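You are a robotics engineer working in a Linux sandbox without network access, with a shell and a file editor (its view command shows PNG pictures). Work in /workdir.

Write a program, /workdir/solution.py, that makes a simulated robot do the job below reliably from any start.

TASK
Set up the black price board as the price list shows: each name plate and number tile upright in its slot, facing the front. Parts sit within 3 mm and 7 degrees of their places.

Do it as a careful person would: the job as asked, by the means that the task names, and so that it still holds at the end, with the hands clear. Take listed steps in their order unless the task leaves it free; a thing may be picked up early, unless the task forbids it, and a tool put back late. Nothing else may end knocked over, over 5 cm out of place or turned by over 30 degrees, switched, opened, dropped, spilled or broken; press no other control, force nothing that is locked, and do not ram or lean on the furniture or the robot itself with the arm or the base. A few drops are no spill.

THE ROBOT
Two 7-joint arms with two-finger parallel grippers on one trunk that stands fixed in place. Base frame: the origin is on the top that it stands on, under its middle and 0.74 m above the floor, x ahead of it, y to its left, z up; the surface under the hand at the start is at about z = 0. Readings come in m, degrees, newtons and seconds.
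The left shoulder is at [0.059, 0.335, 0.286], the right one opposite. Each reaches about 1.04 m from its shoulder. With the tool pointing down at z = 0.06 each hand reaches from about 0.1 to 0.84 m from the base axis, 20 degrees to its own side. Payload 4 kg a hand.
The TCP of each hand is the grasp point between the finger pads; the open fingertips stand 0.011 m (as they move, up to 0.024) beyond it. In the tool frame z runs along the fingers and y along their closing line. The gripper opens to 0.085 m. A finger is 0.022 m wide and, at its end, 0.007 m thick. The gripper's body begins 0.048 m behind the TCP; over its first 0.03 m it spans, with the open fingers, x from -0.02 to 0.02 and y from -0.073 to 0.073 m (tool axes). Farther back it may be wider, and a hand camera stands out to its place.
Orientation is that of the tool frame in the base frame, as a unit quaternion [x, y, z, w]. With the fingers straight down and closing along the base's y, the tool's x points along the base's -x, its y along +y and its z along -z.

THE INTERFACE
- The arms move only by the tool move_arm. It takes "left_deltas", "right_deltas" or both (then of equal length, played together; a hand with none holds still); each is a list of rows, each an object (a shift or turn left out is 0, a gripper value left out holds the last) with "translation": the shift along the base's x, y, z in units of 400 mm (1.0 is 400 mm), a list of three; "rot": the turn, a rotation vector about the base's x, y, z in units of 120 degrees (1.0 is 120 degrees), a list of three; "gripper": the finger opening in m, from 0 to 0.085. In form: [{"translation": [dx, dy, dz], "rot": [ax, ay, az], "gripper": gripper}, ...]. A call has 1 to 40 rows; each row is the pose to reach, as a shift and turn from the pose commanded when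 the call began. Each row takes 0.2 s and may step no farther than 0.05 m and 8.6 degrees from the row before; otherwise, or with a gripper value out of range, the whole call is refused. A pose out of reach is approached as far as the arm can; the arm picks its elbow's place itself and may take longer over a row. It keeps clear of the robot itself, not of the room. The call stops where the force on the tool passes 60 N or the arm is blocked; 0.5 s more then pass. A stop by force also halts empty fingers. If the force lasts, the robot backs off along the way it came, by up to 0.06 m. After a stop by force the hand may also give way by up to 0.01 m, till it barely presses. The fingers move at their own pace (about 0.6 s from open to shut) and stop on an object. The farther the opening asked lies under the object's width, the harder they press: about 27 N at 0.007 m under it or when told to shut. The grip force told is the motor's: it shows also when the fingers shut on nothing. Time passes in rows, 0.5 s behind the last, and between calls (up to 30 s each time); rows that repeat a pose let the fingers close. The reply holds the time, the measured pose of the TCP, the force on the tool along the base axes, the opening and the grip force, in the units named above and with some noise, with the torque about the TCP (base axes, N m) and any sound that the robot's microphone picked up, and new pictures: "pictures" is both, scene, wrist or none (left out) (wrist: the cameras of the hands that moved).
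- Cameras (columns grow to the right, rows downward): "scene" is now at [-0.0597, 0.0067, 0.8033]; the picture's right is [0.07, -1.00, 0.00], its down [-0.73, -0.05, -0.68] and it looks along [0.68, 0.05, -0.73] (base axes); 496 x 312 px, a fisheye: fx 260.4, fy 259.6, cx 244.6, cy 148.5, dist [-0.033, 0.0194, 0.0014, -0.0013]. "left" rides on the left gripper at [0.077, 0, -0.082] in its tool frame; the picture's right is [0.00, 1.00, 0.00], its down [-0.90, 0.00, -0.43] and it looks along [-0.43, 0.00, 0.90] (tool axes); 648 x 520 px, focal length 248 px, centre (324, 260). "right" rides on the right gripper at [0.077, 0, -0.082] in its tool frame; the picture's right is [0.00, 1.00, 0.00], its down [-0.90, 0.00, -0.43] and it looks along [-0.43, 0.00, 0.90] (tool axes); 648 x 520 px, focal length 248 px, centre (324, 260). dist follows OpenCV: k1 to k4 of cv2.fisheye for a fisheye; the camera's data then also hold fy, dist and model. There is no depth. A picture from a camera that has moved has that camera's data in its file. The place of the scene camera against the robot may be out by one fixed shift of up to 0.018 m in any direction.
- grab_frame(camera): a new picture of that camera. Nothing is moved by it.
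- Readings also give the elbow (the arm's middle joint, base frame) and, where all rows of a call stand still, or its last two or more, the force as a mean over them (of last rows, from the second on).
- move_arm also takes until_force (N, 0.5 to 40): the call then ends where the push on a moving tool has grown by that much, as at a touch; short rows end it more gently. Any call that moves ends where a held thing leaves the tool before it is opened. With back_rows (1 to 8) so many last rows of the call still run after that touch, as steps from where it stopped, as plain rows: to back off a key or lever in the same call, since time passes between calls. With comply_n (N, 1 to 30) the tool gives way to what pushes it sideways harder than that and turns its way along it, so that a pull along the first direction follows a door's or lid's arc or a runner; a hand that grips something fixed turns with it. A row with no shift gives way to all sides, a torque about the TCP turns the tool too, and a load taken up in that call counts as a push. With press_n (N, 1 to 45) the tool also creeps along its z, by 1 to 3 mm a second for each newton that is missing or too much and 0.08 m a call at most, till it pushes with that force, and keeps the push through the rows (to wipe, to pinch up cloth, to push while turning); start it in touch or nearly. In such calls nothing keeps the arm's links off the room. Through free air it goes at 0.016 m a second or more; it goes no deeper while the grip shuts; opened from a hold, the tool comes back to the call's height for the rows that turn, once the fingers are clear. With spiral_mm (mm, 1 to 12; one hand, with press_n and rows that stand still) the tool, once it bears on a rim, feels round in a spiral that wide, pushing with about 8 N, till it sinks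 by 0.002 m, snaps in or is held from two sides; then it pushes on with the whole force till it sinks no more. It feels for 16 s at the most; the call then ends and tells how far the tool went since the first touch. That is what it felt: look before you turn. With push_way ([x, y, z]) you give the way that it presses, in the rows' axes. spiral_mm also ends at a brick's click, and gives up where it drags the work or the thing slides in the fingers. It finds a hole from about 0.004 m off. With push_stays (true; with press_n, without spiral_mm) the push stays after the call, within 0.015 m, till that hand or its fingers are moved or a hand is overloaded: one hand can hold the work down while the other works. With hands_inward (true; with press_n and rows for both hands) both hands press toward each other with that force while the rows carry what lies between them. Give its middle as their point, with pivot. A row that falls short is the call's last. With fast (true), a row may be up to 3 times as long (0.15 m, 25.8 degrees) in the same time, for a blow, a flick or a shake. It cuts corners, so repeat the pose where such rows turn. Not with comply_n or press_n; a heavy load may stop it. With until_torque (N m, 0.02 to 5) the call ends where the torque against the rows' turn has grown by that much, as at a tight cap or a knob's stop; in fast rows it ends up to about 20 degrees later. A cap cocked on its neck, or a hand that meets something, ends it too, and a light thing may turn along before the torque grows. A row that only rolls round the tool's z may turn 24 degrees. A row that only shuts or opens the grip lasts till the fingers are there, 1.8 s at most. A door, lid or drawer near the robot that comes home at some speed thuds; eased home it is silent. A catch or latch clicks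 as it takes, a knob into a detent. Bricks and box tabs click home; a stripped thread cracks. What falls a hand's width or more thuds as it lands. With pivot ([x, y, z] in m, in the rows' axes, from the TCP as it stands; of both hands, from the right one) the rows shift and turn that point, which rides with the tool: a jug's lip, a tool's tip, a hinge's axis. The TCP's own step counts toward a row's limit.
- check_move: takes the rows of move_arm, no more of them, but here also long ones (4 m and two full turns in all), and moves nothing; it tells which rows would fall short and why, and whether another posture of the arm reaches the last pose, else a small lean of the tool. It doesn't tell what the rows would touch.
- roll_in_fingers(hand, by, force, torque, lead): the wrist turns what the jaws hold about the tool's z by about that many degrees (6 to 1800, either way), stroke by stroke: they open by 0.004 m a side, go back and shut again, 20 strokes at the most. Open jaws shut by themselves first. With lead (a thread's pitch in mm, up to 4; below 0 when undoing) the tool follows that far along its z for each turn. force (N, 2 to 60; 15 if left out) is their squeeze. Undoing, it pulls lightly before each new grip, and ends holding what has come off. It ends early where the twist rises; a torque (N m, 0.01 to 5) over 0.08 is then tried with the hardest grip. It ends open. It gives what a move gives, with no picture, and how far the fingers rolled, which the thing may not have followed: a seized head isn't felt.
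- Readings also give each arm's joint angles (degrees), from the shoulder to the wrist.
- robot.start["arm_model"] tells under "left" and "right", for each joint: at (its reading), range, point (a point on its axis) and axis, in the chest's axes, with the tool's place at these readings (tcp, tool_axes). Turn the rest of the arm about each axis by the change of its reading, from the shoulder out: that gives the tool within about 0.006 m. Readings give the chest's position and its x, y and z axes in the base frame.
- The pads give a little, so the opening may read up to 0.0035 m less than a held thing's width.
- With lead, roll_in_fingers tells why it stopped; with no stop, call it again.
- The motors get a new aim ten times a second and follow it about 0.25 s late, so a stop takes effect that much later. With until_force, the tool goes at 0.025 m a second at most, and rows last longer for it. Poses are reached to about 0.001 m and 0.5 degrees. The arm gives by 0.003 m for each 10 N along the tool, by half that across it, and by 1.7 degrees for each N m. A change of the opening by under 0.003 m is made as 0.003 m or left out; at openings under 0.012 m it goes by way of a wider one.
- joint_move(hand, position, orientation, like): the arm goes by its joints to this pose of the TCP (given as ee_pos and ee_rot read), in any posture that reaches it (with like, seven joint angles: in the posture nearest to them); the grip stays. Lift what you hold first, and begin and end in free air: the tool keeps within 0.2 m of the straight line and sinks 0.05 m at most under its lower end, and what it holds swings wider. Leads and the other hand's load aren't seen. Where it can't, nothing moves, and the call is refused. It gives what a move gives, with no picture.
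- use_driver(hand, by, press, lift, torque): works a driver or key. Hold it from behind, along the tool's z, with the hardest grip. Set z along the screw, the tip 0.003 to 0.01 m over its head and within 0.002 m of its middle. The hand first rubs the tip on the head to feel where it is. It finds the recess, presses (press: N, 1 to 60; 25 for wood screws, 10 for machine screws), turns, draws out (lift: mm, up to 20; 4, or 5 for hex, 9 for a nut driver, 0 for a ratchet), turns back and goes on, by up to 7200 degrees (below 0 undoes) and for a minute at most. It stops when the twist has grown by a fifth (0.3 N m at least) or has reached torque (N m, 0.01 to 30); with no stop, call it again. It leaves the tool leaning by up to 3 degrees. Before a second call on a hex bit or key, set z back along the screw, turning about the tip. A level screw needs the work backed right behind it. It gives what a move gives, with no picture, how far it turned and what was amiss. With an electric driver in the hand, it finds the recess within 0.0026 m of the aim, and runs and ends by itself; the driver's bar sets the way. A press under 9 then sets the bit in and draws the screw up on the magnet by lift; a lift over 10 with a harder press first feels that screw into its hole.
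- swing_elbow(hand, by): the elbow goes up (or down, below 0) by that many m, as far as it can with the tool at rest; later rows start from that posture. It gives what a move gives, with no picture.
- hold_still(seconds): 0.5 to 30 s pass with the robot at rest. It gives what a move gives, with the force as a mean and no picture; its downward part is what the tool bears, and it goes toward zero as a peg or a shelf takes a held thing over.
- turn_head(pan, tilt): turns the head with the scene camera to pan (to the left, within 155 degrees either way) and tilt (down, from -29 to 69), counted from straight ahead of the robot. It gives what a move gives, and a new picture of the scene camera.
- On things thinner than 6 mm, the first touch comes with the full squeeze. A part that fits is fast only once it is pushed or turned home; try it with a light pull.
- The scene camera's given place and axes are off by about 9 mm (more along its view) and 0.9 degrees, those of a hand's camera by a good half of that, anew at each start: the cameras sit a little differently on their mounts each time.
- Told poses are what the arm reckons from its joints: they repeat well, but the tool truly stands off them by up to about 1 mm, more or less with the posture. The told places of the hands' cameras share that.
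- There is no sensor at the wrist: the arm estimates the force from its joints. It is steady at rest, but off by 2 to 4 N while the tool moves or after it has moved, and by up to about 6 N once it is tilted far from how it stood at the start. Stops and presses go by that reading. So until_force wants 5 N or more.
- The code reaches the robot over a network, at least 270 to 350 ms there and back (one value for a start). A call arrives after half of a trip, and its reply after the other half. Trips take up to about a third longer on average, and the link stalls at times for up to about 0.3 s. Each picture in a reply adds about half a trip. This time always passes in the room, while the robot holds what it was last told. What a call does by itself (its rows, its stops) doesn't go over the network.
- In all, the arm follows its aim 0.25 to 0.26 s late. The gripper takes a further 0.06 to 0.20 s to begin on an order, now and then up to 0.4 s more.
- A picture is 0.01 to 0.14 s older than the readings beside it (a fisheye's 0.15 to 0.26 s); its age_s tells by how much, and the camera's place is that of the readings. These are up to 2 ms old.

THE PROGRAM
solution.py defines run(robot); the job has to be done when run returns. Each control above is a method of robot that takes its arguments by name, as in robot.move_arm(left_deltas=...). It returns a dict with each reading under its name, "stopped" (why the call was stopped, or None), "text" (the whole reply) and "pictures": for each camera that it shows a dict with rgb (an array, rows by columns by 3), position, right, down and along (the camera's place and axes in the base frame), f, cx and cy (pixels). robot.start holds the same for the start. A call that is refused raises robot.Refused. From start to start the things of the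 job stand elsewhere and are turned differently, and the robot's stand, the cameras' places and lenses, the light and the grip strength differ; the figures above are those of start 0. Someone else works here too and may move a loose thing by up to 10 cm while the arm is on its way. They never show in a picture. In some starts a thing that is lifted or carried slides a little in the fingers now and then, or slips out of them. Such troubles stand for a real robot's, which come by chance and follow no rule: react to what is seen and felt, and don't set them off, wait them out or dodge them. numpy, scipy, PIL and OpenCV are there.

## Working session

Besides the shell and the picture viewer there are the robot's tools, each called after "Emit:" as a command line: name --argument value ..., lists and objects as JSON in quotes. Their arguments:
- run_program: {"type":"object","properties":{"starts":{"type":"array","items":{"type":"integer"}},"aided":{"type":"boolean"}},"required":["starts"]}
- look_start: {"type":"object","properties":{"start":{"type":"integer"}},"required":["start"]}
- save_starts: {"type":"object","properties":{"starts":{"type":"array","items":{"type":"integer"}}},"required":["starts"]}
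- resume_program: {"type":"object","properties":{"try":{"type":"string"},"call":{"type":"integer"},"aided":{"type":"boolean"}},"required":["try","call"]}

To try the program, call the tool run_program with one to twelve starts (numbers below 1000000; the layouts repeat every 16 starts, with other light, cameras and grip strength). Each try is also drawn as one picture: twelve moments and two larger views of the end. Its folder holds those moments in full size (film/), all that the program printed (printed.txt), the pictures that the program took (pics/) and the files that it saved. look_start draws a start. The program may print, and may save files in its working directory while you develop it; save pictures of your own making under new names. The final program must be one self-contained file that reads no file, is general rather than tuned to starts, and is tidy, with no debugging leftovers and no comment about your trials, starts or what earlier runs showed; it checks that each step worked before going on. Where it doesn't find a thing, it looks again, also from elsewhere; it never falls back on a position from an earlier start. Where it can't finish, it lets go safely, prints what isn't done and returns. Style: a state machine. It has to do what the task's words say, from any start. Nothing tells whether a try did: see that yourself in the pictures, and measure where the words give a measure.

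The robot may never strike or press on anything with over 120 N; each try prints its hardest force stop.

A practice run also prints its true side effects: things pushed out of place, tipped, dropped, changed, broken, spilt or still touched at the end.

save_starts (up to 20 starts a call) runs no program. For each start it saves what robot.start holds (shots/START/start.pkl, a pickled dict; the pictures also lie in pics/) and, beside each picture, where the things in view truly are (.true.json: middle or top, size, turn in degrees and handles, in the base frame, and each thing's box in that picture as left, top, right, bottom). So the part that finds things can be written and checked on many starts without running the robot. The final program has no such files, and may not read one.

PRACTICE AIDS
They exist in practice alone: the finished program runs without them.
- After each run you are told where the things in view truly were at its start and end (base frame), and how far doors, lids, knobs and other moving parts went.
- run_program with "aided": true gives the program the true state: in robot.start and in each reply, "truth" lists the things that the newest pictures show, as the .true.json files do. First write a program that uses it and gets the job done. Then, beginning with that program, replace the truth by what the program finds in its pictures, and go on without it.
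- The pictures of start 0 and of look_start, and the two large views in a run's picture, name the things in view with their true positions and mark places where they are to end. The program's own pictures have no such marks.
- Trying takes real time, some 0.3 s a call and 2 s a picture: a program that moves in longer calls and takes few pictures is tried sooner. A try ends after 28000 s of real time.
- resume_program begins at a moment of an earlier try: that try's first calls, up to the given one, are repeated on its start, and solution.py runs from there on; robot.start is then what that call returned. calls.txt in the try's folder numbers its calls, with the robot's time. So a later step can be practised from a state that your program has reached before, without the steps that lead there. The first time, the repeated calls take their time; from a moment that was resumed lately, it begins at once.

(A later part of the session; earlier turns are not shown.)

```bash
cd /workdir/dev; sed -n 1,420p p3_job.py
```

```text
# ---------------------------------------------------------------- the workplace

SURE = 0.65  # least quality of a fit that counts as having found a thing
LOOKOUTS = ((0.3, 0.33), (0.3, -0.33), (0.3, 0), (0.55, 0), (0.3, 0.52), (0.3, -0.52),
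            (0.5, 0.3), (0.5, -0.3), (0.18, 0.18), (0.18, -0.18))
MEETING = (0.31, 0, 0.37)  # where one hand holds a part out to the other


def eye(place, toward, yaw):
    """The tool's pose with the camera at this place and the fingers pointing this way."""
    swing = np.cross((0, 0, -1), unit(toward))
    turned = frame(turn=unit(swing) * np.degrees(np.arcsin(norm(swing)))) @ frame(turn=(0, 0, yaw)) @ DOWN
    return frame(place) @ turned @ frame(-MOUNT[:3, 3])


def ring(radius, angles):
    """Points on a level circle."""
    return radius * np.c_[np.cos(np.radians(angles)), np.sin(np.radians(angles)), np.zeros(len(angles))]


def cheapest(choices):
    return sorted(choices, key=lambda choice: choice[0])


def aloft(arm, tool):
    """A pose raised so far that the hand and its load clear the stands."""
    return raised(tool, max(0, PASS - 0.024 - apply(tool, arm.outline)[:, 2].min()))


def aiming_shift(arm, grip, slot):
    """How far off its seat a part is held for a look at its slot: just above, and a little before or behind it."""
    before, behind = ((0, y, DEPTH + 0.012) for y in (-0.016, 0.016))
    strains = [arm.strain(slot.pose @ frame(shift) @ grip) for shift in (before, behind)]
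    return before if strains[0] < strains[1] + 0.1 else behind


def effort(arm, grip, slot):
    """What it costs to take a part out of a slot, or set it in, with this grip."""
    tool = slot.pose @ grip
    end_hidden = abs((grip @ MOUNT)[0, 3]) < slot.width / 2 + 0.01
    return max(arm.strain(tool), arm.strain(at_least(tool, CARRY))) + 2 * grip[0, 2] ** 2 + 0.5 * end_hidden


class Workplace:
    """The two arms and the things on the table: getting about among them and looking at them."""

    def __init__(self, robot):
        self.robot, reading = robot, dict(robot.start)
        self.arms = [Arm(robot, "left", reading), Arm(robot, "right", reading)]
        self.things = self.board, self.number_rack, self.plate_rack, self.price_list = new_things()
        self.slots = self.board.slots + self.number_rack.slots + self.plate_rack.slots

    def other(self, arm):
        return self.arms[arm is self.arms[0]]

    def fixtures(self, margin=0.003):
        """The price list, the robot's posts and the parts that stand in slots."""
        feet = Arm.MAST, *(arm.shoulder[:2] for arm in self.arms)
        posts = [(frame((*foot, 0.15)), box((0.1, 0.1, 0.3))) for foot in feet]
        parts = [(slot.pose, box(part_size(slot.width))) for slot in self.slots if slot.filled]
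        return [self.price_list.solid(margin), *posts, *parts]

    def solids(self, margin=0.003):
        return [slab(0), *self.fixtures(margin), *(stand.solid() for stand in self.things[:3])]

    def skyline(self):
        """What a travelling hand keeps above: the stands, wherever they are, and the price list."""
        return [slab(0.29)] if self.price_list.pose is None else [slab(0.15), self.price_list.solid(0.015)]

    def cramp(self, arm, tool):
        """What it costs to hold a hand at this pose in free air."""
        return arm.strain(tool) + 50 * max(0, 0.015 - clearance(apply(tool, arm.outline), self.skyline()))

    def rise(self, arm, height):
        """Lift a hand straight up; where the robot itself is in the way, it steps aside first."""
        if arm.pose[2, 3] > height - 0.005 or arm.go_to(at_least(arm.pose, height)):
            return
        solids, places = self.solids(), [frame(step) @ arm.pose for size in (0.007, 0.015, 0.03, 0.06)
                                         for step in ring(size, range(0, 360, 45))]
        margin = min(0.002, clearance(apply(arm.pose, arm.outline), solids)) - 0.001
        for place in places:
            way = course(arm.pose, place, 0.01)
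            if (clearance(apply(way, arm.outline), solids).min() > margin
                    and "fall short" not in arm.check(place, at_least(place, height))):
                if arm.feel_to(place):
                    arm.go_to(at_least(place, height))
                break
        arm.expect(at_least(arm.pose, height), (0.012, 4))

    def travel(self, arm, goal):
        """Rise clear of the stands and go to a pose above them, keeping away from the other hand."""
        other = self.other(arm)
        self.rise(arm, aloft(arm, arm.pose)[2, 3])
        hull = np.array([(other.outline.min(0) - 0.02, other.outline.max(0) + 0.02)])
        arm.swing(goal, [*self.skyline(), (other.pose, hull)])

    def park(self, arm):
        goal = frame((0.2, arm.sign * 0.64, 0.36), (0, 0, -arm.sign * 115)) @ DOWN
        if gap(arm.pose, goal)[0] > 0.02:
            self.travel(arm, goal)

    def gets_to(self, arm, goal):
        """Park the other hand and travel to a pose. Tells whether there was a way."""
        self.park(self.other(arm))
        try:
            self.travel(arm, goal)
        except NoWay:
            return False
        return True

    def in_reach(self, arm, *corners):
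        """Whether an arm can follow the straight way through these poses while the other is parked."""
        way = [corners[0], *(tool for leg in itertools.pairwise(corners) for tool in course(*leg, 0.035))]
        if any(np.all(gap(tool, end) < (0.03, 5)) for tool in way for end in arm.dead_ends):
            return False
        strained = [tool for tool in way if arm.strain(tool) > 0.3]
        if strained:
            self.park(self.other(arm))
        return all(map(arm.reaches, strained))

    def has_room(self, arm, grip, slot):
        """Whether a hand at a slot with this grip touches nothing but the part there."""
        hand = apply(grip, np.r_[hand_points(OPEN, 0.01), hand_points(THICK, 0.01)])
        hand = hand[np.any(np.abs(hand) > part_size(slot.width) / 2 + 0.002, axis=1)]
        shifts = frame([(0, 0, 0), (0, 0, 0.013)] + [aiming_shift(arm, grip, slot)] * (not slot.filled))
        return clearance(apply(slot.pose @ shifts, hand), [slot.stand.solid(), self.price_list.solid()]).min() > 0.001

    def suits(self, arm, grip, slot):
        tool = slot.pose @ grip
        return self.has_room(arm, grip, slot) and self.in_reach(arm, tool, at_least(tool, CARRY))

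    def meet(self, holder, grip, poses):
        """Hold a part out and bring the other hand to one of these (cost, pose in the part's frame)."""
        def cost(arm, tool):
            return self.cramp(arm, tool) + 5 * max(0, 0.15 - arm.sign * backed(tool, Arm.HAND)[1, 3])

        other = self.other(holder)
        parts = frame(MEETING, Rotation.random(900, 0).as_rotvec(degrees=True))
        easy = cheapest((cost(holder, part @ grip), part) for part in parts)[:250]
        choices = cheapest((held + extra + cost(other, part @ pose), part, pose)
                           for held, part in easy for extra, pose in poses)
        for _, part, pose in choices[:5]:
            if self.gets_to(holder, part @ grip):
                with suppress(NoWay):
                    self.travel(other, holder.pose @ inv(grip) @ pose)
                    return pose
        raise Trouble("the hands cannot be brought together")

    def look_at(self, middle, size, slant, distance, arms=None):
        """Look at a level rectangle from this far, the line of sight slanting by this level vector.

        Returns the arm that took the picture, or None if none gets there with ease."""
        toward = unit(slant - UP)
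        place = middle[:3, 3] - distance * toward
        points = grid(*np.outer(size, np.linspace(-0.5, 0.5, 4)), [0])
        choices = []
        for arm, yaw, share in itertools.product(arms or self.arms, range(0, 360, 15), (0, 0.5, 1)):
            tool, view = at_least(eye(place, toward * (share, share, 1), yaw), PASS), arm.view
            pixels = view.project(view.tool @ inv(tool) @ middle, points)
            cost = self.cramp(arm, tool) + 3 * (1 - view.nearest(view.free, pixels).mean())
            if cost < 1:
                choices.append((cost + gap(arm.pose, tool) @ (0.2, 0.0005), arm, tool))
        for _, arm, tool in cheapest(choices)[:4]:
            if self.gets_to(arm, tool):
                arm.look()
                return arm
        return None

    def sight(self, arm, thing):
        """Renew a thing's pose from the arm's last picture. Tells whether it shows there."""
        model, fits = thing.model(), []
        if thing.pose is not None:
            fits.append(track(arm.view, model, thing.pose, arm.calibrated))
            if fits[0].quality > (0.5 if np.all(gap(fits[0].pose, thing.pose) < (0.003, 1)) else 0.8):
                thing.pose = fits[0].pose
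                return True
        fits += filter(None, [search(arm.view, model, arm.calibrated)])
        best = max(fits, key=lambda found: found.quality, default=None)
        if best is None or best.quality < SURE:
            return False
        thing.pose = best.pose
        return True

    def locate(self, thing, arms=None):
        """Look for a thing from high up: where it was last seen, and then all over the table."""
        last = [] if thing.pose is None else [thing.pose[:2, 3]]
        for x, y in last + list(LOOKOUTS):
            arm = self.look_at(frame((x, y, 0.05)), (0.3, 0.3), (0.4 * (x > 0.45), 0, 0), 0.45, arms)
            if arm is None:
                continue
            for other in self.things:
                if other.pose is None and other is not thing:
                    self.sight(arm, other)
            if self.sight(arm, thing):
                return
        raise Trouble(f"the {thing.name} is not to be seen")

    def confirm(self, arm, stand):
        """Renew a stand's pose from the arm's last picture; if it isn't there, find it and fail the step."""
        if not self.sight(arm, stand):
            self.locate(stand, [arm] if arm.holds else None)
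            raise Trouble(f"the {stand.name} was not where it had been")

    def front_views(self, thing, height, size, distance):
        """Pictures of a thing's front, each from elsewhere."""
        for ahead, aside in itertools.product((0.9, 0.6, 0.4), (0, 0.45, -0.45, 0.9, -0.9)):
            middle = raised(level(thing.pose), height)
            arm = self.look_at(middle, size, middle[:3, :3] @ (aside, ahead, 0), distance)
            if arm and self.sight(arm, thing):
                yield arm.view
            elif arm:
                self.locate(thing)

    def seeking_views(self, spot, slants, distance, size, colour):
        """Pictures of a spot, with the signs of a fallen part marked in them."""
        for slant in slants:
            hidden = first_hit(spot + 0.015 * (UP - slant), UP - slant, self.solids()) < np.inf
            arm = None if hidden else self.look_at(frame(spot), (size, size), slant, distance)
            if arm:
                arm.view.depth = arm.view.depth_of(self.solids())
                arm.view.signs = part_signs(arm.view, self.fixtures(), colour)
                yield arm.view


# ---------------------------------------------------------------- the job

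TRIES = 10  # failed steps after which a part is given up


@dataclass(eq=False)
class Transfer:
    """A part's way from its rack to the board."""
    source: Slot  # where it stands; None once it has been taken out
    goal: Slot
    target: Slot = None  # where it goes next: its goal, or a slot where it stops over for a new grip
    arm: Arm = None
    grip: np.ndarray = None
    pose: np.ndarray = None  # where it was last seen or felt, while it is lost
    checked: bool = False  # whether the other hand's camera has seen it in the fingers
    detours: int = 0
    failures: int = 0

    @property
    def width(self):
        return self.goal.width

    def tool_at(self, slot, shift=(0, 0, 0)):
        """The tool's pose with the part seated in this slot, or so far off its seat."""
        return slot.pose @ frame(shift) @ self.grip

    def count_detour(self):
        self.detours += 1
        if self.detours > TRIES:
            raise Trouble("the part gets no nearer to its slot")

    def seated(self):
        return self.arm.pose[2, 3] - self.tool_at(self.target)[2, 3] < DEPTH - 0.005


class State(Enum):
    SURVEY = auto()
    CALIBRATE = auto()
    READ = auto()
    CHOOSE = auto()
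    APPROACH = auto()
    PICK = auto()
    CARRY = auto()
    AIM = auto()
    INSERT = auto()
    RELEASE = auto()
    SEEK = auto()
    FETCH = auto()
    DRAG = auto()
    SHOW = auto()
    HAND_OVER = auto()
    GIVE_UP = auto()
    INSPECT = auto()
    FINISH = auto()
    DONE = auto()


class Job(Workplace):
    """Each state has a method of its name, which checks its step and returns the next state."""

    def __init__(self, robot):
        super().__init__(robot)
        self.wanted = {}
        self.queue = []
        self.transfer = None
        self.right = set()  # the board's slots that have been seen to be as the list shows
        self.failures = Counter()
        self.random = np.random.default_rng(0)

    def run(self):
        state = State.SURVEY
        while state is not State.DONE:
            try:
                state = getattr(self, state.name.lower())()
            except Exception as trouble:  # foreseen or not, it must not leave a part hanging in a hand
                print(f"{state.name}: {trouble}")
                state = self.after_failure(state)
        undone = [slot.name for slot in self.board.slots if slot not in self.right]
        print("Not done: " + ", ".join(undone) if undone else "The board is set up as the list shows.")

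    def after_failure(self, state):
        """The state in which to go on after this one has failed."""
        self.failures[state] += 1
        again = self.failures[state] < 3
        if state in (State.SURVEY, State.CALIBRATE, State.READ, State.INSPECT):
            return state if again else State.FINISH
        if state in (State.GIVE_UP, State.FINISH):
            return state if again else State(state.value + 1)
        transfer = self.transfer
        transfer.failures += 1
        if transfer.arm and transfer.arm.span and not transfer.arm.holds:
            transfer.pose = transfer.arm.pose
        if transfer.failures > TRIES:
            return State.GIVE_UP
        if transfer.arm and transfer.arm.holds:
            in_order = state not in (State.FETCH, State.SHOW, State.HAND_OVER)
            return State.CARRY if in_order and transfer.failures % 2 else State.SHOW
        return State.CHOOSE if transfer.source else State.SEEK

    def varied(self, choices):
        """Choices by their cost, which chance blurs more with each failure, so that others get their turn."""
        return cheapest((cost + self.random.normal(0, 0.04 * self.transfer.failures), *rest) for cost, *rest in choices)

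    def take(self, arm, part):
        """Shut the fingers on the part at this pose."""
        transfer = self.transfer
        grip = squared(inv(part) @ arm.pose)
        arm.shut_on(span_of(grip, transfer.width), apply(inv(grip), part_points(transfer.width, 0.04)))
        transfer.arm, transfer.grip, transfer.checked = arm, grip, False

    # ---- getting ready

    def survey(self):
        """Find the board, the racks and the price list."""
        for arm, thing in itertools.product(self.arms, self.things):
            if thing.pose is None:
                self.sight(arm, thing)
        for arm in self.arms:
            arm.open()
        for thing in reversed(self.things):
            if thing.pose is None:
                self.locate(thing)
        return State.CALIBRATE

    def board_sightings(self, arm):
        """Pictures of the board in several postures, each with the board's pose in it."""
        sightings, distance = [], 0.26 + 0.04 * self.failures[State.CALIBRATE]
        for roll, along, lean in ((-100, 0.06, 0), (-50, -0.06, 18), (0, 0, 0), (50, 0.06, 18), (100, -0.06, 0)):
            middle = apply(self.board.pose, (along, 0, 0.05))
            outward = unit((middle - arm.shoulder) * (1, 1, 0))
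            choices = []
            for tilt in np.radians((lean, lean + 15, -lean)):
                toward = outward * np.sin(tilt) - (0, 0, np.cos(tilt))
                yaw = 180 + np.degrees(np.arctan2(outward[1], outward[0])) + roll
                tool = at_least(eye(middle - distance * toward, toward, yaw), PASS)
                choices.append((self.cramp(arm, tool), tool))
            cost, tool = cheapest(choices)[0]
            if cost < 1 and self.gets_to(arm, tool):
                arm.look()
                if self.sight(arm, self.board):
                    sightings.append((arm.view, self.board.pose))
        return sightings

    def calibrate(self):
        """Find how each camera sits on its hand."""
        for arm in self.arms:
            if arm.calibrated:
                continue
            sightings = self.board_sightings(arm)
            if len(sightings) < 3:
                self.locate(self.board)
                raise Trouble(f"the {arm.side} camera has seen too little of the board")
            mount = camera_mount(sightings)
            places = [view.tool @ mount @ inv(view.camera) @ pose for view, pose in sightings]
            if any(np.any(gap(place, places[-1]) > (0.002, 0.8)) for place in places):
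                raise Trouble(f"the {arm.side} camera's pictures of the board disagree")
            arm.mount, arm.calibrated, self.board.pose = mount, True, places[-1]
        return State.READ

    def read(self):
        """Match what the list shows for each slot with a part in the racks."""
        view = next(self.front_views(self.price_list, 0.14, (0.4, 0.2), 0.36), None)
        if view is None:
            raise Trouble("the price list cannot be read")
        self.wanted = {slot: listed_look(view, self.price_list.pose, slot) for slot in self.board.slots}
        self.queue = sorted(self.match(self.plate_rack) + self.match(self.number_rack), key=self.urgency, reverse=True)
        return State.CHOOSE

    def match(self, rack):
        """The transfers from this rack, once a look at it leaves no doubt about any of them."""
        width = rack.slots[0].width
        goals = [slot for slot in self.board.slots if slot.width == width]
        wanted = np.array([self.wanted[slot] for slot in goals])
        likeness = np.zeros((len(goals), len(rack.slots)))
        for view in self.front_views(rack, 0.07, (rack.width, rack.rows * rack.run), 0.27):
            looks = np.array([part_look(view, slot.pose, width) for slot in rack.slots])
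            likeness = np.maximum(likeness, wanted @ looks.T)
            rows, columns = linear_sum_assignment(likeness, maximize=True)
            chosen, (second, best) = likeness[rows, columns], np.sort(likeness).T[-2:]
            if np.all((chosen > np.maximum(best - 0.06, 0.86)) | (chosen > np.maximum(second + 0.15, 0.75))):
                return [Transfer(rack.slots[column], goals[row]) for row, column in zip(rows, columns)]
        raise Trouble(f"the parts in the {rack.name} cannot be matched with the list")

    # ---- from slot to slot

    def urgency(self, transfer):
        """A slot that is hard to get at comes first, while there is still room around it."""
        return max(0.8, min(effort(arm, grip, transfer.goal) for arm in self.arms for grip in TOP_GRIPS))

    def leg(self, source, target):
        """The easiest way to take the part from slot to slot: (cost, arm, grip)."""
        choices = [(max(effort(arm, grip, source), effort(arm, grip, target))
                    + gap(arm.pose, source.pose @ grip) @ (0.2, 0.0002), arm, grip)
                   for arm in self.arms for grip in TOP_GRIPS]
```

```bash
cd /workdir/dev; sed -n 420,800p p3_job.py
```

```text
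                   for arm in self.arms for grip in TOP_GRIPS]
        for cost, arm, grip in self.varied(choices):
            if cost < 5 and self.suits(arm, grip, target) and self.suits(arm, grip, source):
                return cost, arm, grip
        return np.inf, None, None

    def stopovers(self):
        """The free slots where the part can get a new grip, with the cost of the rest of its way from there."""
        goal, toll = self.transfer.goal, 0.5 * (1 + self.transfer.detours)
        free = [slot for slot in self.slots if slot.width == goal.width and not slot.filled and slot is not goal]
        return [(toll + self.leg(slot, goal)[0], slot) for slot in free]

    def choose(self):
        """Take up the next part. If no one grip suits both ends of its way, it stops over in a free slot."""
        if not self.queue:
            return State.INSPECT
        transfer = self.transfer = self.queue[0]
        self.clear_hands()
        if transfer.goal.filled:
            return State.GIVE_UP
        best, transfer.target = self.leg(transfer.source, transfer.goal), transfer.goal
        for onward, slot in cheapest(self.stopovers()) if best[0] > 0.7 else []:
            if onward < best[0]:
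                cost, arm, grip = self.leg(transfer.source, slot)
                if cost + onward < best[0]:
                    best, transfer.target = (cost + onward, arm, grip), slot
        _, transfer.arm, transfer.grip = best
        if transfer.arm is None:
            raise Trouble("no hand reaches both the part and its slot")
        return State.APPROACH

    def approach(self):
        """Bring a hand above the part and see that its stand is still there."""
        transfer = self.transfer
        arm, source = transfer.arm, transfer.source
        if not self.gets_to(arm, aloft(arm, transfer.tool_at(source))):
            raise Trouble("there is no way to the part")
        arm.look()
        self.confirm(arm, source.stand)
        arm.expect(aloft(arm, transfer.tool_at(source)), (0.008, 3))
        return State.PICK

    def pick(self):
        """After a close look, take the part by its top and draw it out of its slot."""
        transfer = self.transfer
        arm, source, above = transfer.arm, transfer.source, (0, 0, 0.03)
        arm.feel_to(transfer.tool_at(source, above))
        arm.look()
        self.confirm(arm, source.stand)
        arm.expect(transfer.tool_at(source, above))
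        if not arm.feel_to(transfer.tool_at(source)):
            raise Trouble("the fingers met something above the part")
        arm.expect(transfer.tool_at(source))
        source.filled, transfer.source = False, None
        self.take(arm, source.pose)
        arm.go_to(raised(arm.pose, DEPTH + 0.004), pace=0.005)
        return State.CARRY

    def look_past_part(self):
        """Take a picture, renew the grip and the pose of the stand ahead from it."""
        transfer = self.transfer
        view = transfer.arm.look()
        found = held_part(view, view.tool @ inv(transfer.grip), transfer.width)
        if found.share > 0.58:
            transfer.grip = inv(found.pose) @ view.tool
        elif not transfer.checked:
            raise Trouble("the part does not show between the fingers")
        view.mask(view.tool @ inv(transfer.grip), part_size(transfer.width) + (0.003, 0.003, 0))
        self.confirm(transfer.arm, transfer.target.stand)

    def carry(self):
        """Bring the part above its slot and see that the stand is still there."""
        transfer = self.transfer
        if not self.gets_to(transfer.arm, at_least(transfer.tool_at(transfer.target), CARRY)):
            raise Trouble("there is no way to the slot")
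        self.look_past_part()
        transfer.arm.expect(at_least(transfer.tool_at(transfer.target), CARRY), (0.01, 4))
        return State.AIM

    def aim(self):
        """Right next to the slot, measure both the slot and the part's place in the fingers in one picture."""
        transfer = self.transfer
        arm, target = transfer.arm, transfer.target
        shift = aiming_shift(arm, transfer.grip, target)
        arm.go_to(at_least(transfer.tool_at(target, shift), arm.pose[2, 3]))
        if not arm.feel_to(transfer.tool_at(target, shift)):
            raise Trouble("the part met something above its slot")
        self.look_past_part()
        arm.expect(transfer.tool_at(target, shift), (0.008, 3))
        return State.INSERT

    def insert(self):
        """Line the part up and lower it by feel; if it lands on the rim, feel round for the slot."""
        transfer = self.transfer
        arm, target = transfer.arm, transfer.target
        for height in (0.009, 0.007, 0.005):
            if not arm.feel_to(transfer.tool_at(target, (0, 0, DEPTH + height))):
                raise Trouble("the part met something above its slot")
            part = arm.pose @ inv(transfer.grip)
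            if abs(np.radians(yaw_of(inv(target.pose) @ part))) * target.width / 2 < 0.00025:
                break
        foot = (0, 0, -TALL / 2)
        way = apply(target.pose, foot) - apply(part, foot) - (0, 0, 0.001)
        arm.feel_to(frame(way) @ arm.pose, pace=0.0025, force=6)
        if not transfer.seated():
            arm.feel_round()
        if not transfer.seated():
            raise Trouble("the part did not go into its slot")
        return State.RELEASE

    def release(self):
        """Let go, and see that the part stands in its slot."""
        transfer = self.transfer
        arm, target = transfer.arm, transfer.target
        transfer.pose = target.pose
        arm.open()
        self.rise(arm, PASS)
        if not stands_in(arm.look(), target):
            views = itertools.islice(self.front_views(target.stand, 0.07, (target.stand.width, 0.18), 0.27), 3)
            if not any(stands_in(view, target) for view in views):
                raise Trouble("the part does not stand in its slot")
        target.filled, transfer.source = True, target
        if target is transfer.goal:
            self.queue.remove(transfer)
        else:
            transfer.count_detour()
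        return State.CHOOSE

    # ---- getting back a part that has fallen

    def clear_hands(self):
        """Open the hands that hold nothing, and draw them back from whatever they are at."""
        for arm in self.arms:
            if not arm.holds:
                if gap(arm.pose, self.other(arm).pose)[0] < 0.12 or arm.opening != OPEN:
                    arm.withdraw(0.07)
                    self.rise(arm, PASS)
                arm.open()

    def seek(self):
        """Look over ever more of the table around where the part was lost, and closely at each sign of it."""
        transfer = self.transfer
        colour = self.wanted[transfer.goal] if transfer.width == PLATE else None
        self.clear_hands()
        views, lost = [], transfer.pose[:3, 3] * (1, 1, 0) + (0, 0, 0.04)
        for radius, count in ((0.1, 3), (0.2, 6), (0.35, 8)):
            for aside in ring(radius, self.random.uniform(0, 360) + np.arange(count) * 360 / count):
                views += self.seeking_views(lost + aside + 0.12 * UP, [-aside / 4], 0.27, 0.2, colour)
            for spot in likely_spots(views, lost, radius + 0.18):
                slants = np.r_[ring(0, [0]), ring(0.5, (0, 120, 240, 60, 180, 300)), ring(0.25, (0, 120, 240))]
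                close = list(itertools.islice(self.seeking_views(spot, slants, 0.23, 0.12, colour), 4))
                found = find_part(close, transfer.width, spot) if len(close) > 1 else None
                if found and found.share > 0.6 and found.matched.sum() > 70:
                    transfer.pose = found.pose
                    return State.FETCH
        raise Trouble("the part that has fallen is not to be seen")

    def free_grips(self):
        """The grips for which the fallen part leaves room, the best first: (cost, arm, grip, opening)."""
        part, width = self.transfer.pose, self.transfer.width
        relief, itself = Relief(self.solids(0.008), part[:3, 3]), [(np.eye(4), box(part_size(width)))]
        steep = [(cost + 0.6 * (1 + (part @ grip)[2, 2]) + extra
                  - 0.2 * any(by_the_top(turned @ grip, width) for turned in (np.eye(4), DOWN)), grip, play)
                 for cost, grip in all_grips(width) if (part @ grip)[2, 2] < -0.3
                 for extra, play in ((0, 0.016), (0.15, 0.007))]
        choices = []
        for cost, grip, play in cheapest(steep):
            if choices and cost > min(choice[0] for choice in choices) + 0.2:
                break
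            tool, span = part @ grip, span_of(grip, width)
            points = closing_in(span, span + play)
            squeeze = max(0, 0.001 - relief.headroom(apply(tool, points)))
            if squeeze < 0.003 and clearance(apply(grip, points), itself) > -0.0005:
                for arm in self.arms:
                    strain = max(arm.strain(tool), self.cramp(arm, at_least(backed(tool, 0.03), CARRY)))
                    choices.append((cost + strain + 200 * squeeze, arm, grip, span + play))
        return self.varied(choices)

    def fetch(self):
        """Pick the fallen part up, by its faces or its edges."""
        transfer = self.transfer
        for _, arm, grip, opening in self.free_grips()[:12]:
            tool = transfer.pose @ grip
            above = at_least(backed(tool, 0.03), CARRY)
            if self.in_reach(arm, tool, backed(tool, 0.03), above) and self.gets_to(arm, above):
                break
        else:
            return State.DRAG
        view = arm.look()
        view.depth = view.depth_of(self.solids())
        found = recheck(view, transfer.width, transfer.pose)
        if len(found.marks) > 15 and found.share < 0.35:
            raise Trouble("the part is not where it had been")
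        arm.open(opening)
        if not (arm.feel_to(backed(tool, 0.03)) and arm.feel_to(tool, pace=0.003, force=6)):
            arm.expect(tool, (0.0025, 2))
        self.take(arm, transfer.pose)
        arm.feel_to(raised(arm.pose, 0.03), force=15)
        return State.SHOW

    def slides(self, relief):
        """Level shifts that take the fallen part to where more grips are free: (cost, shift)."""
        part, width, solids = self.transfer.pose, self.transfer.width, self.solids()[1:]
        points = apply(part, part_points(width, 0.01))
        shifts = ring(1, yaw_of(part) + np.arange(0, 360, 15))[:, None] * np.arange(0.01, 0.2, 0.01)[:, None]
        free = clearance(points + shifts[:, :, None], solids) > min(0.002, clearance(points, solids)) - 0.003
        shifts = shifts[np.cumprod(free, axis=1) > 0]
        hands = [apply(part @ grip, hand_points(span_of(grip, width) + 0.016, 0.03))
                 for _, grip in all_grips(width)[::3] if (part @ grip)[2, 2] < -0.7]
        grips = sum(relief.headroom(hand + shifts[:, None]) > 0.001 for hand in hands)
        return cheapest(zip(2 * norm(shifts, axis=1) - 0.2 * np.log(0.1 + grips), shifts))

    def drags(self):
        """Ways to slide the fallen part with the fingertips, the best first: (cost, arm, tool on its top, shift)."""
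        part, width = self.transfer.pose, self.transfer.width
        relief, hand, touches = Relief(self.solids(0.008), part[:3, 3]), hand_points(0, 0.008), []
        for x, z, aside, lean, yaw in grid(*2 * [(0, -0.2, 0.2)], (0, -0.01, 0.01), (0, 15, -15), range(0, 360, 30)):
            top = apply(part, (x * width, 0, z * TALL)) + UP
            top -= UP * first_hit(top, -UP, [(part, box(part_size(width)))])
            tips = frame(top, UP * (yaw_of(part) + yaw)) @ frame((aside, 0, 0), (0, lean, 0)) @ DOWN
            tool, cost = backed(tips, fingertip(0)), np.hypot(x, z) + 30 * abs(aside) + abs(lean) / 100
            if relief.headroom(apply(tool, hand)) > 0.002:
                touches += [(cost + arm.strain(tool), arm, tool) for arm in self.arms]
        shares = np.linspace(0.1, 1, 10)[:, None, None]
        return self.varied((cost + extra + arm.strain(frame(shift) @ tool), arm, tool, shift)
                           for cost, shift in self.slides(relief)[:30] for extra, arm, tool in cheapest(touches)[:60]
                           if relief.headroom(apply(tool, hand) + shift * shares).min() > 0.002)

    def drag(self):
        """Where no hand gets round the fallen part, put the fingertips on it and slide it away."""
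        self.transfer.count_detour()
        for _, arm, tool, shift in self.drags()[:12]:
            above, end = at_least(tool, CARRY), frame(shift) @ tool
            if self.in_reach(arm, above, tool, end, at_least(end, CARRY)) and self.gets_to(arm, above):
                break
        else:
            raise Trouble("no hand gets at the part that has fallen")
        arm.open(0)
        if not arm.feel_to(raised(tool, 0.02)) or arm.feel_to(raised(tool, -0.01), pace=0.003, force=6):
            raise Trouble("the part was not felt where it had been seen")
        arm.go_to(frame(shift) @ arm.pose, pace=0.006, press_n=8, push_way=[0, 0, -1])
        self.transfer.pose = frame(shift) @ self.transfer.pose
        return State.SEEK

    def look_at_other_hand(self, arm):
        holder, view = self.other(arm), arm.look()
        view.depth = view.depth_of([(holder.pose, hand_boxes(holder.span) + [[-0.003], [0.003]])])
        return view

    def placings(self, arm, grip, stations):
        """Where a part can be set down with this grip: (cost, slot)."""
        return [(onward + effort(arm, grip, slot), slot) for onward, slot in stations if by_the_top(grip, slot.width)]

    def viewpoints(self, side):
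        """Poses, in the held part's frame, from which the free hand sees its front (0) or back (180): (cost, pose)."""
        transfer, face = self.transfer, frame(turn=(0, 0, side)) @ frame(turn=(90, 0, 0))
        hand, outline = [(transfer.grip, hand_boxes(transfer.arm.span))], self.other(transfer.arm).outline
        points = apply(face, grid(np.linspace(-0.4, 0.4, 5) * transfer.width, np.linspace(-0.02, 0.02, 5), [0.004]))
        choices = []
        for slant, roll in itertools.product(np.r_[ring(0.6, range(0, 360, 60)), ring(1.3, range(0, 360, 45))],
                                             range(0, 360, 90)):
            tool = face @ eye(0.17 * unit(UP - slant), slant - UP, roll)
            hidden = np.mean(first_hit(points, (tool @ MOUNT)[:3, 3] - points, hand) < 1)
            if clearance(apply(tool, outline), hand) > 0.03:
                choices.append((3 * hidden + norm(slant), tool))
        return self.varied(choices)[:10]

    def show(self):
        """Show the part to the other hand's camera, to see how it sits in the fingers and where its print is."""
        transfer = self.transfer
        holder = transfer.arm
        self.clear_hands()
        for side in (0, 180):
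            self.meet(holder, transfer.grip, self.viewpoints(side))
            view = self.look_at_other_hand(self.other(holder))
            found = shown_part(view, holder.pose, transfer.grip, transfer.width)
            if found.share < 0.45:
                continue
            transfer.grip = inv(found.pose) @ holder.pose
            upright = printed_way(view, found.pose, transfer.width)
            if upright is not None:
                found = shown_part(view, holder.pose, inv(upright) @ holder.pose, transfer.width)
                transfer.grip, transfer.checked = inv(found.pose) @ holder.pose, True
                return self.set_out()
        raise Trouble("the print on the part does not show")

    def set_out(self):
        """Choose a slot for the part in the hand, or else a new grip."""
        transfer = self.transfer
        arm, stations = transfer.arm, [(0, transfer.goal), *self.stopovers()]
        limit = min(onward for onward, _ in stations[1:] or stations) + 2
        for cost, transfer.target in self.varied(self.placings(arm, transfer.grip, stations)):
            if cost < limit and self.suits(arm, transfer.grip, transfer.target):
                return State.CARRY
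        return State.HAND_OVER

    def second_grips(self):
        """Grips by the faces that keep clear of the hand that holds the part: (cost, grip)."""
        transfer = self.transfer
        giver, taker, stations = transfer.arm, self.other(transfer.arm), [(0, transfer.goal), *self.stopovers()]
        hand = [(transfer.grip, np.r_[hand_boxes(giver.span), hand_boxes(giver.opening)])]
        points = closing_in(THICK, OPEN)
        choices = [(cost + placing + 0.5 * (1 - abs(grip[2, 2])), grip, slot)
                   for cost, grip in all_grips(transfer.width) if span_of(grip, transfer.width) == THICK
                   for placing, slot in cheapest(self.placings(taker, grip, stations))[:1] + [(2.5, None)]]
        clear = ((cost, grip) for cost, grip, slot in self.varied(choices)
                 if all(clearance(apply(grip, some), hand) > 0.003 for some in (points[::29], points))
                 and (slot is None or self.has_room(taker, grip, slot)))
        return list(itertools.islice(clear, 8))

    def hand_over(self):
        """Pass the part to the other hand, which takes it by the top if there is room."""
        transfer = self.transfer
        giver, taker = transfer.arm, self.other(transfer.arm)
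        transfer.count_detour()
        ready = self.meet(giver, transfer.grip, [(cost, backed(grip, 0.1)) for cost, grip in self.second_grips()])
        grip = backed(ready, -0.1)
        part = giver.pose @ inv(transfer.grip)
        if recheck(self.look_at_other_hand(taker), transfer.width, part).share < 0.45:
            raise Trouble("the part has moved in the fingers")
        if not (taker.feel_to(backed(part @ grip, 0.03)) and taker.feel_to(part @ grip, force=6)):
            raise Trouble("the hands met before the part was reached")
        self.take(taker, part)
        giver.withdraw(0.08)
        giver.open()
        return self.set_out() if by_the_top(transfer.grip, transfer.width) else State.SHOW

    # ---- the end

    def put_down(self, arm):
        """Lay what a hand holds on a free spot of the table or, if it gets to none, on what is below it."""
        choices = []
        for x, y, yaw in grid(np.arange(0.12, 0.5, 0.04), np.arange(-0.56, 0.6, 0.04), (0, 120, 240)):
            tool = frame((x, y, 0.07), (0, 0, yaw)) @ DOWN
            room = clearance(apply(tool, arm.outline), self.solids()[1:])
            choices.append((arm.strain(tool) - 20 * min(room, 0.08), tool))
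        with suppress(Trouble):
            for _, tool in cheapest(choices)[:8]:
                if self.gets_to(arm, at_least(tool, 0.3)):
                    break
        arm.feel_to(raised(arm.pose, 0.02 - arm.pose[2, 3]))
        if not arm.reading["stopped"]:
            raise Trouble("nothing is felt to put the part on")
        arm.open(arm.opening)

    def give_up(self):
        """Leave this part and go on with the others."""
        self.clear_hands()
        if self.transfer.arm and self.transfer.arm.holds:
            self.put_down(self.transfer.arm)
        self.queue.remove(self.transfer)
        return State.CHOOSE

    def inspect(self):
        """See from the front that each slot shows what the list does."""
        filled = {slot for slot in self.board.slots if slot.filled}
        for view in self.front_views(self.board, 0.07, (0.36, 0.18), 0.3):
            self.right |= {slot for slot in filled if self.wanted[slot] @ part_look(view, slot.pose, slot.width)
                           > (0.97 if slot.width == PLATE else 0.75)}
            if self.right == filled:
                break
        return State.FINISH

    def finish(self):
        """Leave both hands empty and out of the way."""
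        self.clear_hands()
        for arm in self.arms:
            if arm.holds:
                self.put_down(arm)
            self.park(arm)
        return State.DONE


def run(robot):
    Job(robot).run()
```

```bash
cd /workdir; ls runs | tail -30; cat dev/lg.sh; cat dev/p9_debug.py
```

```text
026_start44
026_start46
026_start47
027_start100
027_start101
027_start103
027_start104
027_start105
027_start106
027_start107
027_start108
027_start109
027_start110
027_start96
027_start97
028_start108
028_start110
029_start108
032_start108
032_start110
032_start202
032_start203
032_start204
032_start216
032_start221
032_start223
032_start224
032_start229
032_start230
032_start236
#!/bin/sh
grep -v '^  #\|^      err\|sight\|stands\|^AIM\|^INSERT\|^RELEASE\|^CHOOSE\|^PICK\|^CARRY\|   held\|^SHOW\|^FETCH\|^SEEK\|^HAND\|spots' /workdir/runs/$1/debug.txt | sed 's/np.float64//g; s/  */ /g; s/cpu=[0-9]*//; s/ cam \[[^]]*\]//' | cut -c1-170 | sed -n '/^APPROACH/,$p'


# ==== DEBUG (development builds only)
import time as _time, pickle as _pickle, copy as _copy
np.set_printoptions(precision=2, suppress=True, linewidth=200)
_log = open("debug.txt", "w")
def _say(*a):
    print(*a, file=_log, flush=True)
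def _mm(p):
    s = shift_and_turn(p); return np.r_[s[:3] * 1000, s[3:]]
class _Spy:
    def __init__(s, robot):
        s.r, s.start, s.Refused, s.n, s.truth, s.t = robot, robot.start, robot.Refused, 0, {}, 0; s.pics = []; s.all = []
    def __getattr__(s, name):
        def call(**kw):
            if s.n > 1300: raise SystemExit("too many calls")
            try: out = getattr(s.r, name)(**kw)
            except s.Refused as e: s.n += 1; _say(f"  #{s.n} refused", name, str(e)[:200]); raise
            s.n += 1; s.t = out.get("time_s", s.t)
            side = [h for h in ("left", "right") if h + "_deltas" in kw or kw.get("hand") == h]
            if name == "check_move": _say(f"  #{s.n} check", side, out["text"][:200].replace("\n", " | "))
            elif name == "grab_frame":
                s.pics.append((s.n, kw["camera"], {k: v for k, v in out.items() if k not in ("pictures", "text")})); _say(f"  #{s.n} pic", kw["camera"], len(s.pics)); s.truth = {t["name"]: t for t in out.get("truth", [])}; s.all = out.get("truth", [])
            else:
                for h in side:
                    _say(f"  #{s.n} t={out['time_s']}", name[:4], h, len(kw.get(h + "_deltas", [])), out[h + "_ee_pos"], "w", out[h + "_width"], "F", out[h + "_contact_force"], "j", np.round(out[h + "_joint angles"]).astype(int), (out["stopped"] or "")[:150], [f"{k}: {v}" for k, v in out.items() if "sound" in k or "heard" in k or "micro" in k] or "")
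                    if out["stopped"] and "until_force" not in kw: _say("   STOPPED", out["stopped"][:200])
            return out
        return call
def _wrap(owner, name, after):
    old = getattr(owner, name) if not isinstance(owner, dict) else owner[name]
    def new(*a, **k):
        out = old(*a, **k); after(out, *a, **k); return out
    if isinstance(owner, dict): owner[name] = new
    else: setattr(owner, name, new)
_G = globals(); _job = []; _last = [None]; _events = []
_wrap(_G, "track", lambda f, *a, **k: _fits.append(f.quality))
_wrap(_G, "fit", lambda f, *a, **k: _last.__setitem__(0, f))
_fits = []
def _after_sight(ok, job, arm, thing):
    t = job.robot.truth.get(thing.name); e = ""
    if t and ok: e = _mm(inv(frame((*t["centre"][:2], 0), (0, 0, t["yaw"]))) @ thing.pose)
    _say("   sight", thing.name, ok, f"q0={_fits[0]:.2f} qmax={max(_fits):.2f} n={len(_fits)}" if _fits else "", np.r_[thing.pose[:2, 3] * 1000, yaw_of(thing.pose)] if ok else "", e); _fits.clear()
_wrap(Workplace, "sight", _after_sight)
_tools, _sights, _state = [], [], [""]
_wrap(Arm, "look", lambda v, arm: (_tools.append(v.tool), setattr(v, "k", len(_tools))))
_old_sight = Workplace.sight
def _sight(job, arm, thing):
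    if _tools and arm.view.tool is _tools[-1]:
        _sights.append(dict(k=len(_tools), state=_state[0], name=thing.name, prior=thing.pose, calibrated=arm.calibrated, mount=inv(arm.view.tool) @ arm.view.camera, free=np.packbits(arm.view.free), filled=[s.filled for s in getattr(thing, "slots", [])]))
    return _old_sight(job, arm, thing)
Workplace.sight = _sight
def _event(kind, **k):
    job = _job[0]; t = job.transfer
    _events.append(dict(kind=kind, state=_state[0], k=len(_tools), poses=[x.pose for x in job.things], filled=[s.filled for s in job.slots], readings=dict((k, v) for k, v in job.arms[0].reading.items() if k not in ("pictures", "text", "truth")),
                        arms=[(a.span, a.opening) for a in job.arms], goal=t and job.slots.index(t.goal), want=t and job.wanted[t.goal], grip=t and t.grip, side=t and t.arm and t.arm.side, lost=t and t.pose, **k))
def _near(p):
    T = [t for t in _job[0].robot.all if t["size"][0] < 0.13]
    if not T: return ""
    t = min(T, key=lambda t: norm(t["centre"] - p[:3, 3])); return f"true {t['name']} d={1000 * norm(t['centre'] - p[:3, 3]):.1f} tilt={t.get('tilt')} z={t.get('foot_top_z')}"
def _f(f): return f"share={f.share:.2f} n={f.matched.sum()}"
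_wrap(_G, "held_part", lambda f, view, guess, width: _say("   held", _f(f), _mm(inv(guess) @ f.pose)))
_wrap(_G, "shown_part", lambda f, view, tool, grip, width: (_say("   shown k", view.k, _f(f), _mm(grip @ inv(tool) @ f.pose), _near(f.pose)), _event("shown", tool=tool, found=f.pose)))
_wrap(_G, "printed_way", lambda p, view, pose, width: _say("   printed", None if p is None else _mm(inv(pose) @ p)[3:]))
_wrap(_G, "stands_in", lambda ok, view, slot: (_say("   stands k", view.k, ok, _f(_last[0]), _mm(inv(slot.pose) @ _last[0].pose)), _event("stands", slot=_job[0].slots.index(slot))))
_wrap(_G, "likely_spots", lambda S, views, middle, reach: (_say("   spots", [v.k for v in views], np.round(middle, 3), reach, np.round(np.array(S) * 1000).tolist()), _event("spots", ks=[v.k for v in views], middle=middle, reach=reach)))
_wrap(_G, "find_part", lambda f, views, width, spot: (_say("   find", [v.k for v in views], _f(f), _mm(f.pose), _near(f.pose)), _event("find", ks=[v.k for v in views], spot=spot, found=f.pose)))
def _gr(g, w): return f"span {span_of(g, w)} tip {np.round(apply(g, (0, 0, .024)) * 1000)} z {np.round(g[:3, 2], 2)} cam {np.round((g @ MOUNT)[:3, 3] * 1000)}"
_wrap(Job, "free_grips", lambda G, job: (_say("   free", len(G), [(round(c, 2), a.side, _gr(g, job.transfer.width), round(o, 3), round(np.degrees(np.arccos(-(job.transfer.pose @ g)[2, 2])))) for c, a, g, o in G[:1]]), _event("free")))
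_wrap(Job, "second_grips", lambda G, job: (_say("   second", len(G), [(round(c, 2), _gr(g, job.transfer.width)) for c, g in G[:1]]), _event("second")))
_wrap(Job, "drags", lambda G, job: (_say("   drags", len(G), [(round(c, 2), a.side, _mm(t), s * 1000) for c, a, t, s in G[:1]]), _event("drags")))
_wrap(Job, "take", lambda o, job, arm, part: _say("   take", arm.side, _gr(job.transfer.grip, job.transfer.width), "w", arm.width))
_wrap(_G, "camera_mount", lambda e, S: _say("   mount", _mm(inv(MOUNT) @ e), "resid", np.array([gap(v.tool @ e @ inv(v.camera) @ p, S[-1][0].tool @ e @ inv(S[-1][0].camera) @ S[-1][1]) * (1000, 1) for v, p in S]).ravel()))
_wrap(_G, "linear_sum_assignment", lambda o, m, **k: _say("   chosen", o[1], m[o], "\n   runner", np.array([np.delete(r, c).max() for r, c in zip(m, o[1])])))
_wrap(Arm, "feel_to", lambda ok, arm, goal, **k: _say("      err" if ok else "   touch", (arm.pose - goal)[:3, 3] * 1000, _mm(arm.pose @ inv(goal))[3:]))
_wrap(Arm, "feel_round", lambda o, arm: _say("   SPIRAL", [l for l in arm.reading["text"].split("\n") if "first touch" in l or "stopped" in l]))
_old_front = Workplace.front_views
def _front(job, thing, *a):
    for v in _old_front(job, thing, *a):
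        if _state[0] == "INSPECT": _say("   likeness k", v.k, np.array([job.wanted[s] @ part_look(v, s.pose, s.width) for s in job.board.slots]))
        yield v
Workplace.front_views = _front
def _sl(s): return s and f"{s.stand.name[:5]}{s.stand.slots.index(s)}"
for _s in State:
    if hasattr(Job, _s.name.lower()):
        def _mk(old, s=_s):
            def new(job):
                t = job.transfer; _state[0] = s.name
                _say(s.name, f"#{job.robot.n} t={job.robot.t} cpu={_time.process_time():.0f}", (_sl(t.source), "->", _sl(t.target), _sl(t.goal), t.arm.side, _gr(t.grip, t.width)) if t and s.name == "APPROACH" else "")
                try: return old(job)
                except Exception as e: _say("TROUBLE", s.name, repr(e)[:300]); raise
            return new
        setattr(Job, _s.name.lower(), _mk(getattr(Job, _s.name.lower())))
def run(robot):
    spy = _Spy(robot); job = Job(spy); _job.append(job)
    try: job.run()
    finally: _pickle.dump(dict(pics=spy.pics, tools=_tools, sights=_sights, events=_events, mounts={a.side: a.mount for a in job.arms}), open("log.pkl", "wb"))
```

```bash
cd /workdir; for s in 223 204; do echo == $s; grep -c SPIRAL runs/032_start$s/debug.txt; grep -n 'SPIRAL\|TROUBLE\|STOPPED' runs/032_start$s/debug.txt | cut -c1-200; grep 'sight price board' runs/032_start$s/debug.txt | cut -c1-150 | awk 'NR%3==0'; done; grep -c SPIRAL runs/032_*/debug.txt runs/027_*/debug.txt runs/026_*/debug.txt
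```

```text
== 223
1
311:   SPIRAL ['the right tool went since the first touch: [-0.0022, 0.0016, -0.0002]']
   sight price board True q0=0.97 qmax=0.97 n=1 [ 350.96 -151.82  -84.36] [-4.17  0.33 16.79  0.21 -0.17  0.64]
   sight price board True q0=0.98 qmax=0.98 n=1 [ 351.36 -157.22  -84.42] [ 1.25  0.25 16.75 -0.35 -0.2   0.58]
   sight price board True q0=0.96 qmax=0.96 n=1 [ 349.84 -152.85  -85.11] [-3.24 -0.89  2.14 -0.61 -0.19 -0.11]
   sight price board True q0=0.95 qmax=0.95 n=1 [ 351.07 -155.37  -85.2 ] [-0.62  0.13  0.58  0.04 -0.14 -0.2 ]
   sight price board True q0=0.87 qmax=0.87 n=1 [ 351.05 -155.44  -85.37] [-0.55  0.1   0.31  0.03  0.16 -0.37]
   sight price board True q0=0.97 qmax=0.97 n=1 [ 351.79 -156.21  -85.34] [ 0.28  0.77  0.39  0.17 -0.07 -0.34]
   sight price board True q0=0.84 qmax=0.84 n=1 [ 351.67 -155.68  -85.28] [-0.26  0.7   0.25  0.12  0.09 -0.28]
   sight price board True q0=0.94 qmax=0.94 n=1 [ 350.17 -156.1   -85.84] [ 0.11  0.16 -0.23  0.01 -0.05  0.16]
   sight price board True q0=0.80 qmax=0.80 n=1 [ 350.38 -155.3   -85.69] [-0.67  0.43  0.51  0.14  0.07  0.31]
   sight price board True q0=0.92 qmax=0.92 n=1 [ 350.14 -155.55  -85.8 ] [-0.44  0.18 -0.29 -0.04  0.06  0.2 ]
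   sight price board True q0=0.86 qmax=0.86 n=1 [ 350.44 -155.4   -85.72] [-0.57  0.48  0.32  0.03 -0.04  0.28]
   sight price board True q0=0.96 qmax=0.96 n=1 [ 350.02 -155.92  -85.66] [-0.08  0.02 -0.14 -0.01 -0.01  0.34]
== 204
1
307:   SPIRAL ['the right tool went since the first touch: [-0.0036, 0.001, -0.0012]']
   sight price board False q0=0.09 qmax=0.14 n=8  
   sight price board True q0=0.90 qmax=0.90 n=1 [ 224.63 -198.55  -90.86] [ 0.48  3.64 -1.27  0.09 -0.09  0.14]
   sight price board True q0=0.93 qmax=0.93 n=1 [ 218.95 -195.58  -90.85] [-2.38 -2.09 -2.16 -0.04  0.03  0.15]
   sight price board True q0=0.92 qmax=0.92 n=1 [ 223.5  -205.88  -90.89] [ 7.83  2.64 -1.83  0.32 -0.45  0.11]
   sight price board True q0=0.87 qmax=0.87 n=1 [ 221.21 -197.03  -90.96] [-0.97  0.19 -0.54  0.04 -0.01  0.04]
   sight price board True q0=0.79 qmax=0.79 n=1 [ 220.8  -197.19  -90.88] [-0.81 -0.21 -0.24 -0.02  0.02  0.12]
   sight price board True q0=0.97 qmax=0.97 n=1 [ 220.83 -197.98  -91.26] [ 0.97  0.85 -0.52  0.02 -0.23 -0.26]
   sight price board True q0=0.86 qmax=0.86 n=1 [ 220.09 -196.46  -91.29] [-0.54  0.08 -0.74 -0.01  0.08 -0.29]
   sight price board True q0=0.96 qmax=0.96 n=1 [ 219.71 -196.43  -91.3 ] [-0.57 -0.3   0.06 -0.03 -0.03 -0.3 ]
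   sight price board True q0=0.84 qmax=0.84 n=1 [ 220.02 -196.3   -91.31] [-0.7   0.   -1.07 -0.26  0.19 -0.31]
   sight price board True q0=0.85 qmax=0.85 n=1 [ 219.62 -197.53  -91.29] [ 0.54 -0.37 -0.44 -0.07  0.06 -0.29]
   sight price board True q0=0.81 qmax=0.81 n=1 [ 220.83 -197.54  -91.37] [ 0.52  0.84 -0.18  0.19 -0.05 -0.37]
   sight price board True q0=0.88 qmax=0.88 n=1 [ 220.11 -196.95  -91.09] [-0.05  0.11  0.19 -0.12  0.35 -0.09]
   sight price board True q0=0.72 qmax=0.72 n=1 [ 220.61 -197.35  -91.28] [ 0.34  0.62  0.03 -0.01  0.02 -0.28]
   sight price board True q0=0.69 qmax=0.69 n=1 [ 220.59 -196.7   -91.38] [-0.31  0.59  0.2  -0.07  0.11 -0.38]
   sight price board True q0=0.88 qmax=0.88 n=1 [ 220.84 -197.3   -91.25] [ 0.29  0.85  0.08  0.22  0.02 -0.25]
runs/032_start108/debug.txt:0
runs/032_start110/debug.txt:0
runs/032_start202/debug.txt:0
runs/032_start203/debug.txt:1
runs/032_start204/debug.txt:1
runs/032_start216/debug.txt:0
runs/032_start221/debug.txt:2
runs/032_start223/debug.txt:1
runs/032_start224/debug.txt:0
runs/032_start229/debug.txt:0
runs/032_start230/debug.txt:0
runs/032_start236/debug.txt:0
runs/026_start32/debug.txt:0
runs/026_start34/debug.txt:0
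runs/026_start35/debug.txt:0
runs/026_start37/debug.txt:1
runs/026_start38/debug.txt:2
runs/026_start39/debug.txt:4
runs/026_start40/debug.txt:1
runs/026_start42/debug.txt:3
runs/026_start43/debug.txt:3
runs/026_start44/debug.txt:0
runs/026_start46/debug.txt:0
runs/026_start47/debug.txt:0grep: runs/027_*/debug.txt: No such file or directory
```

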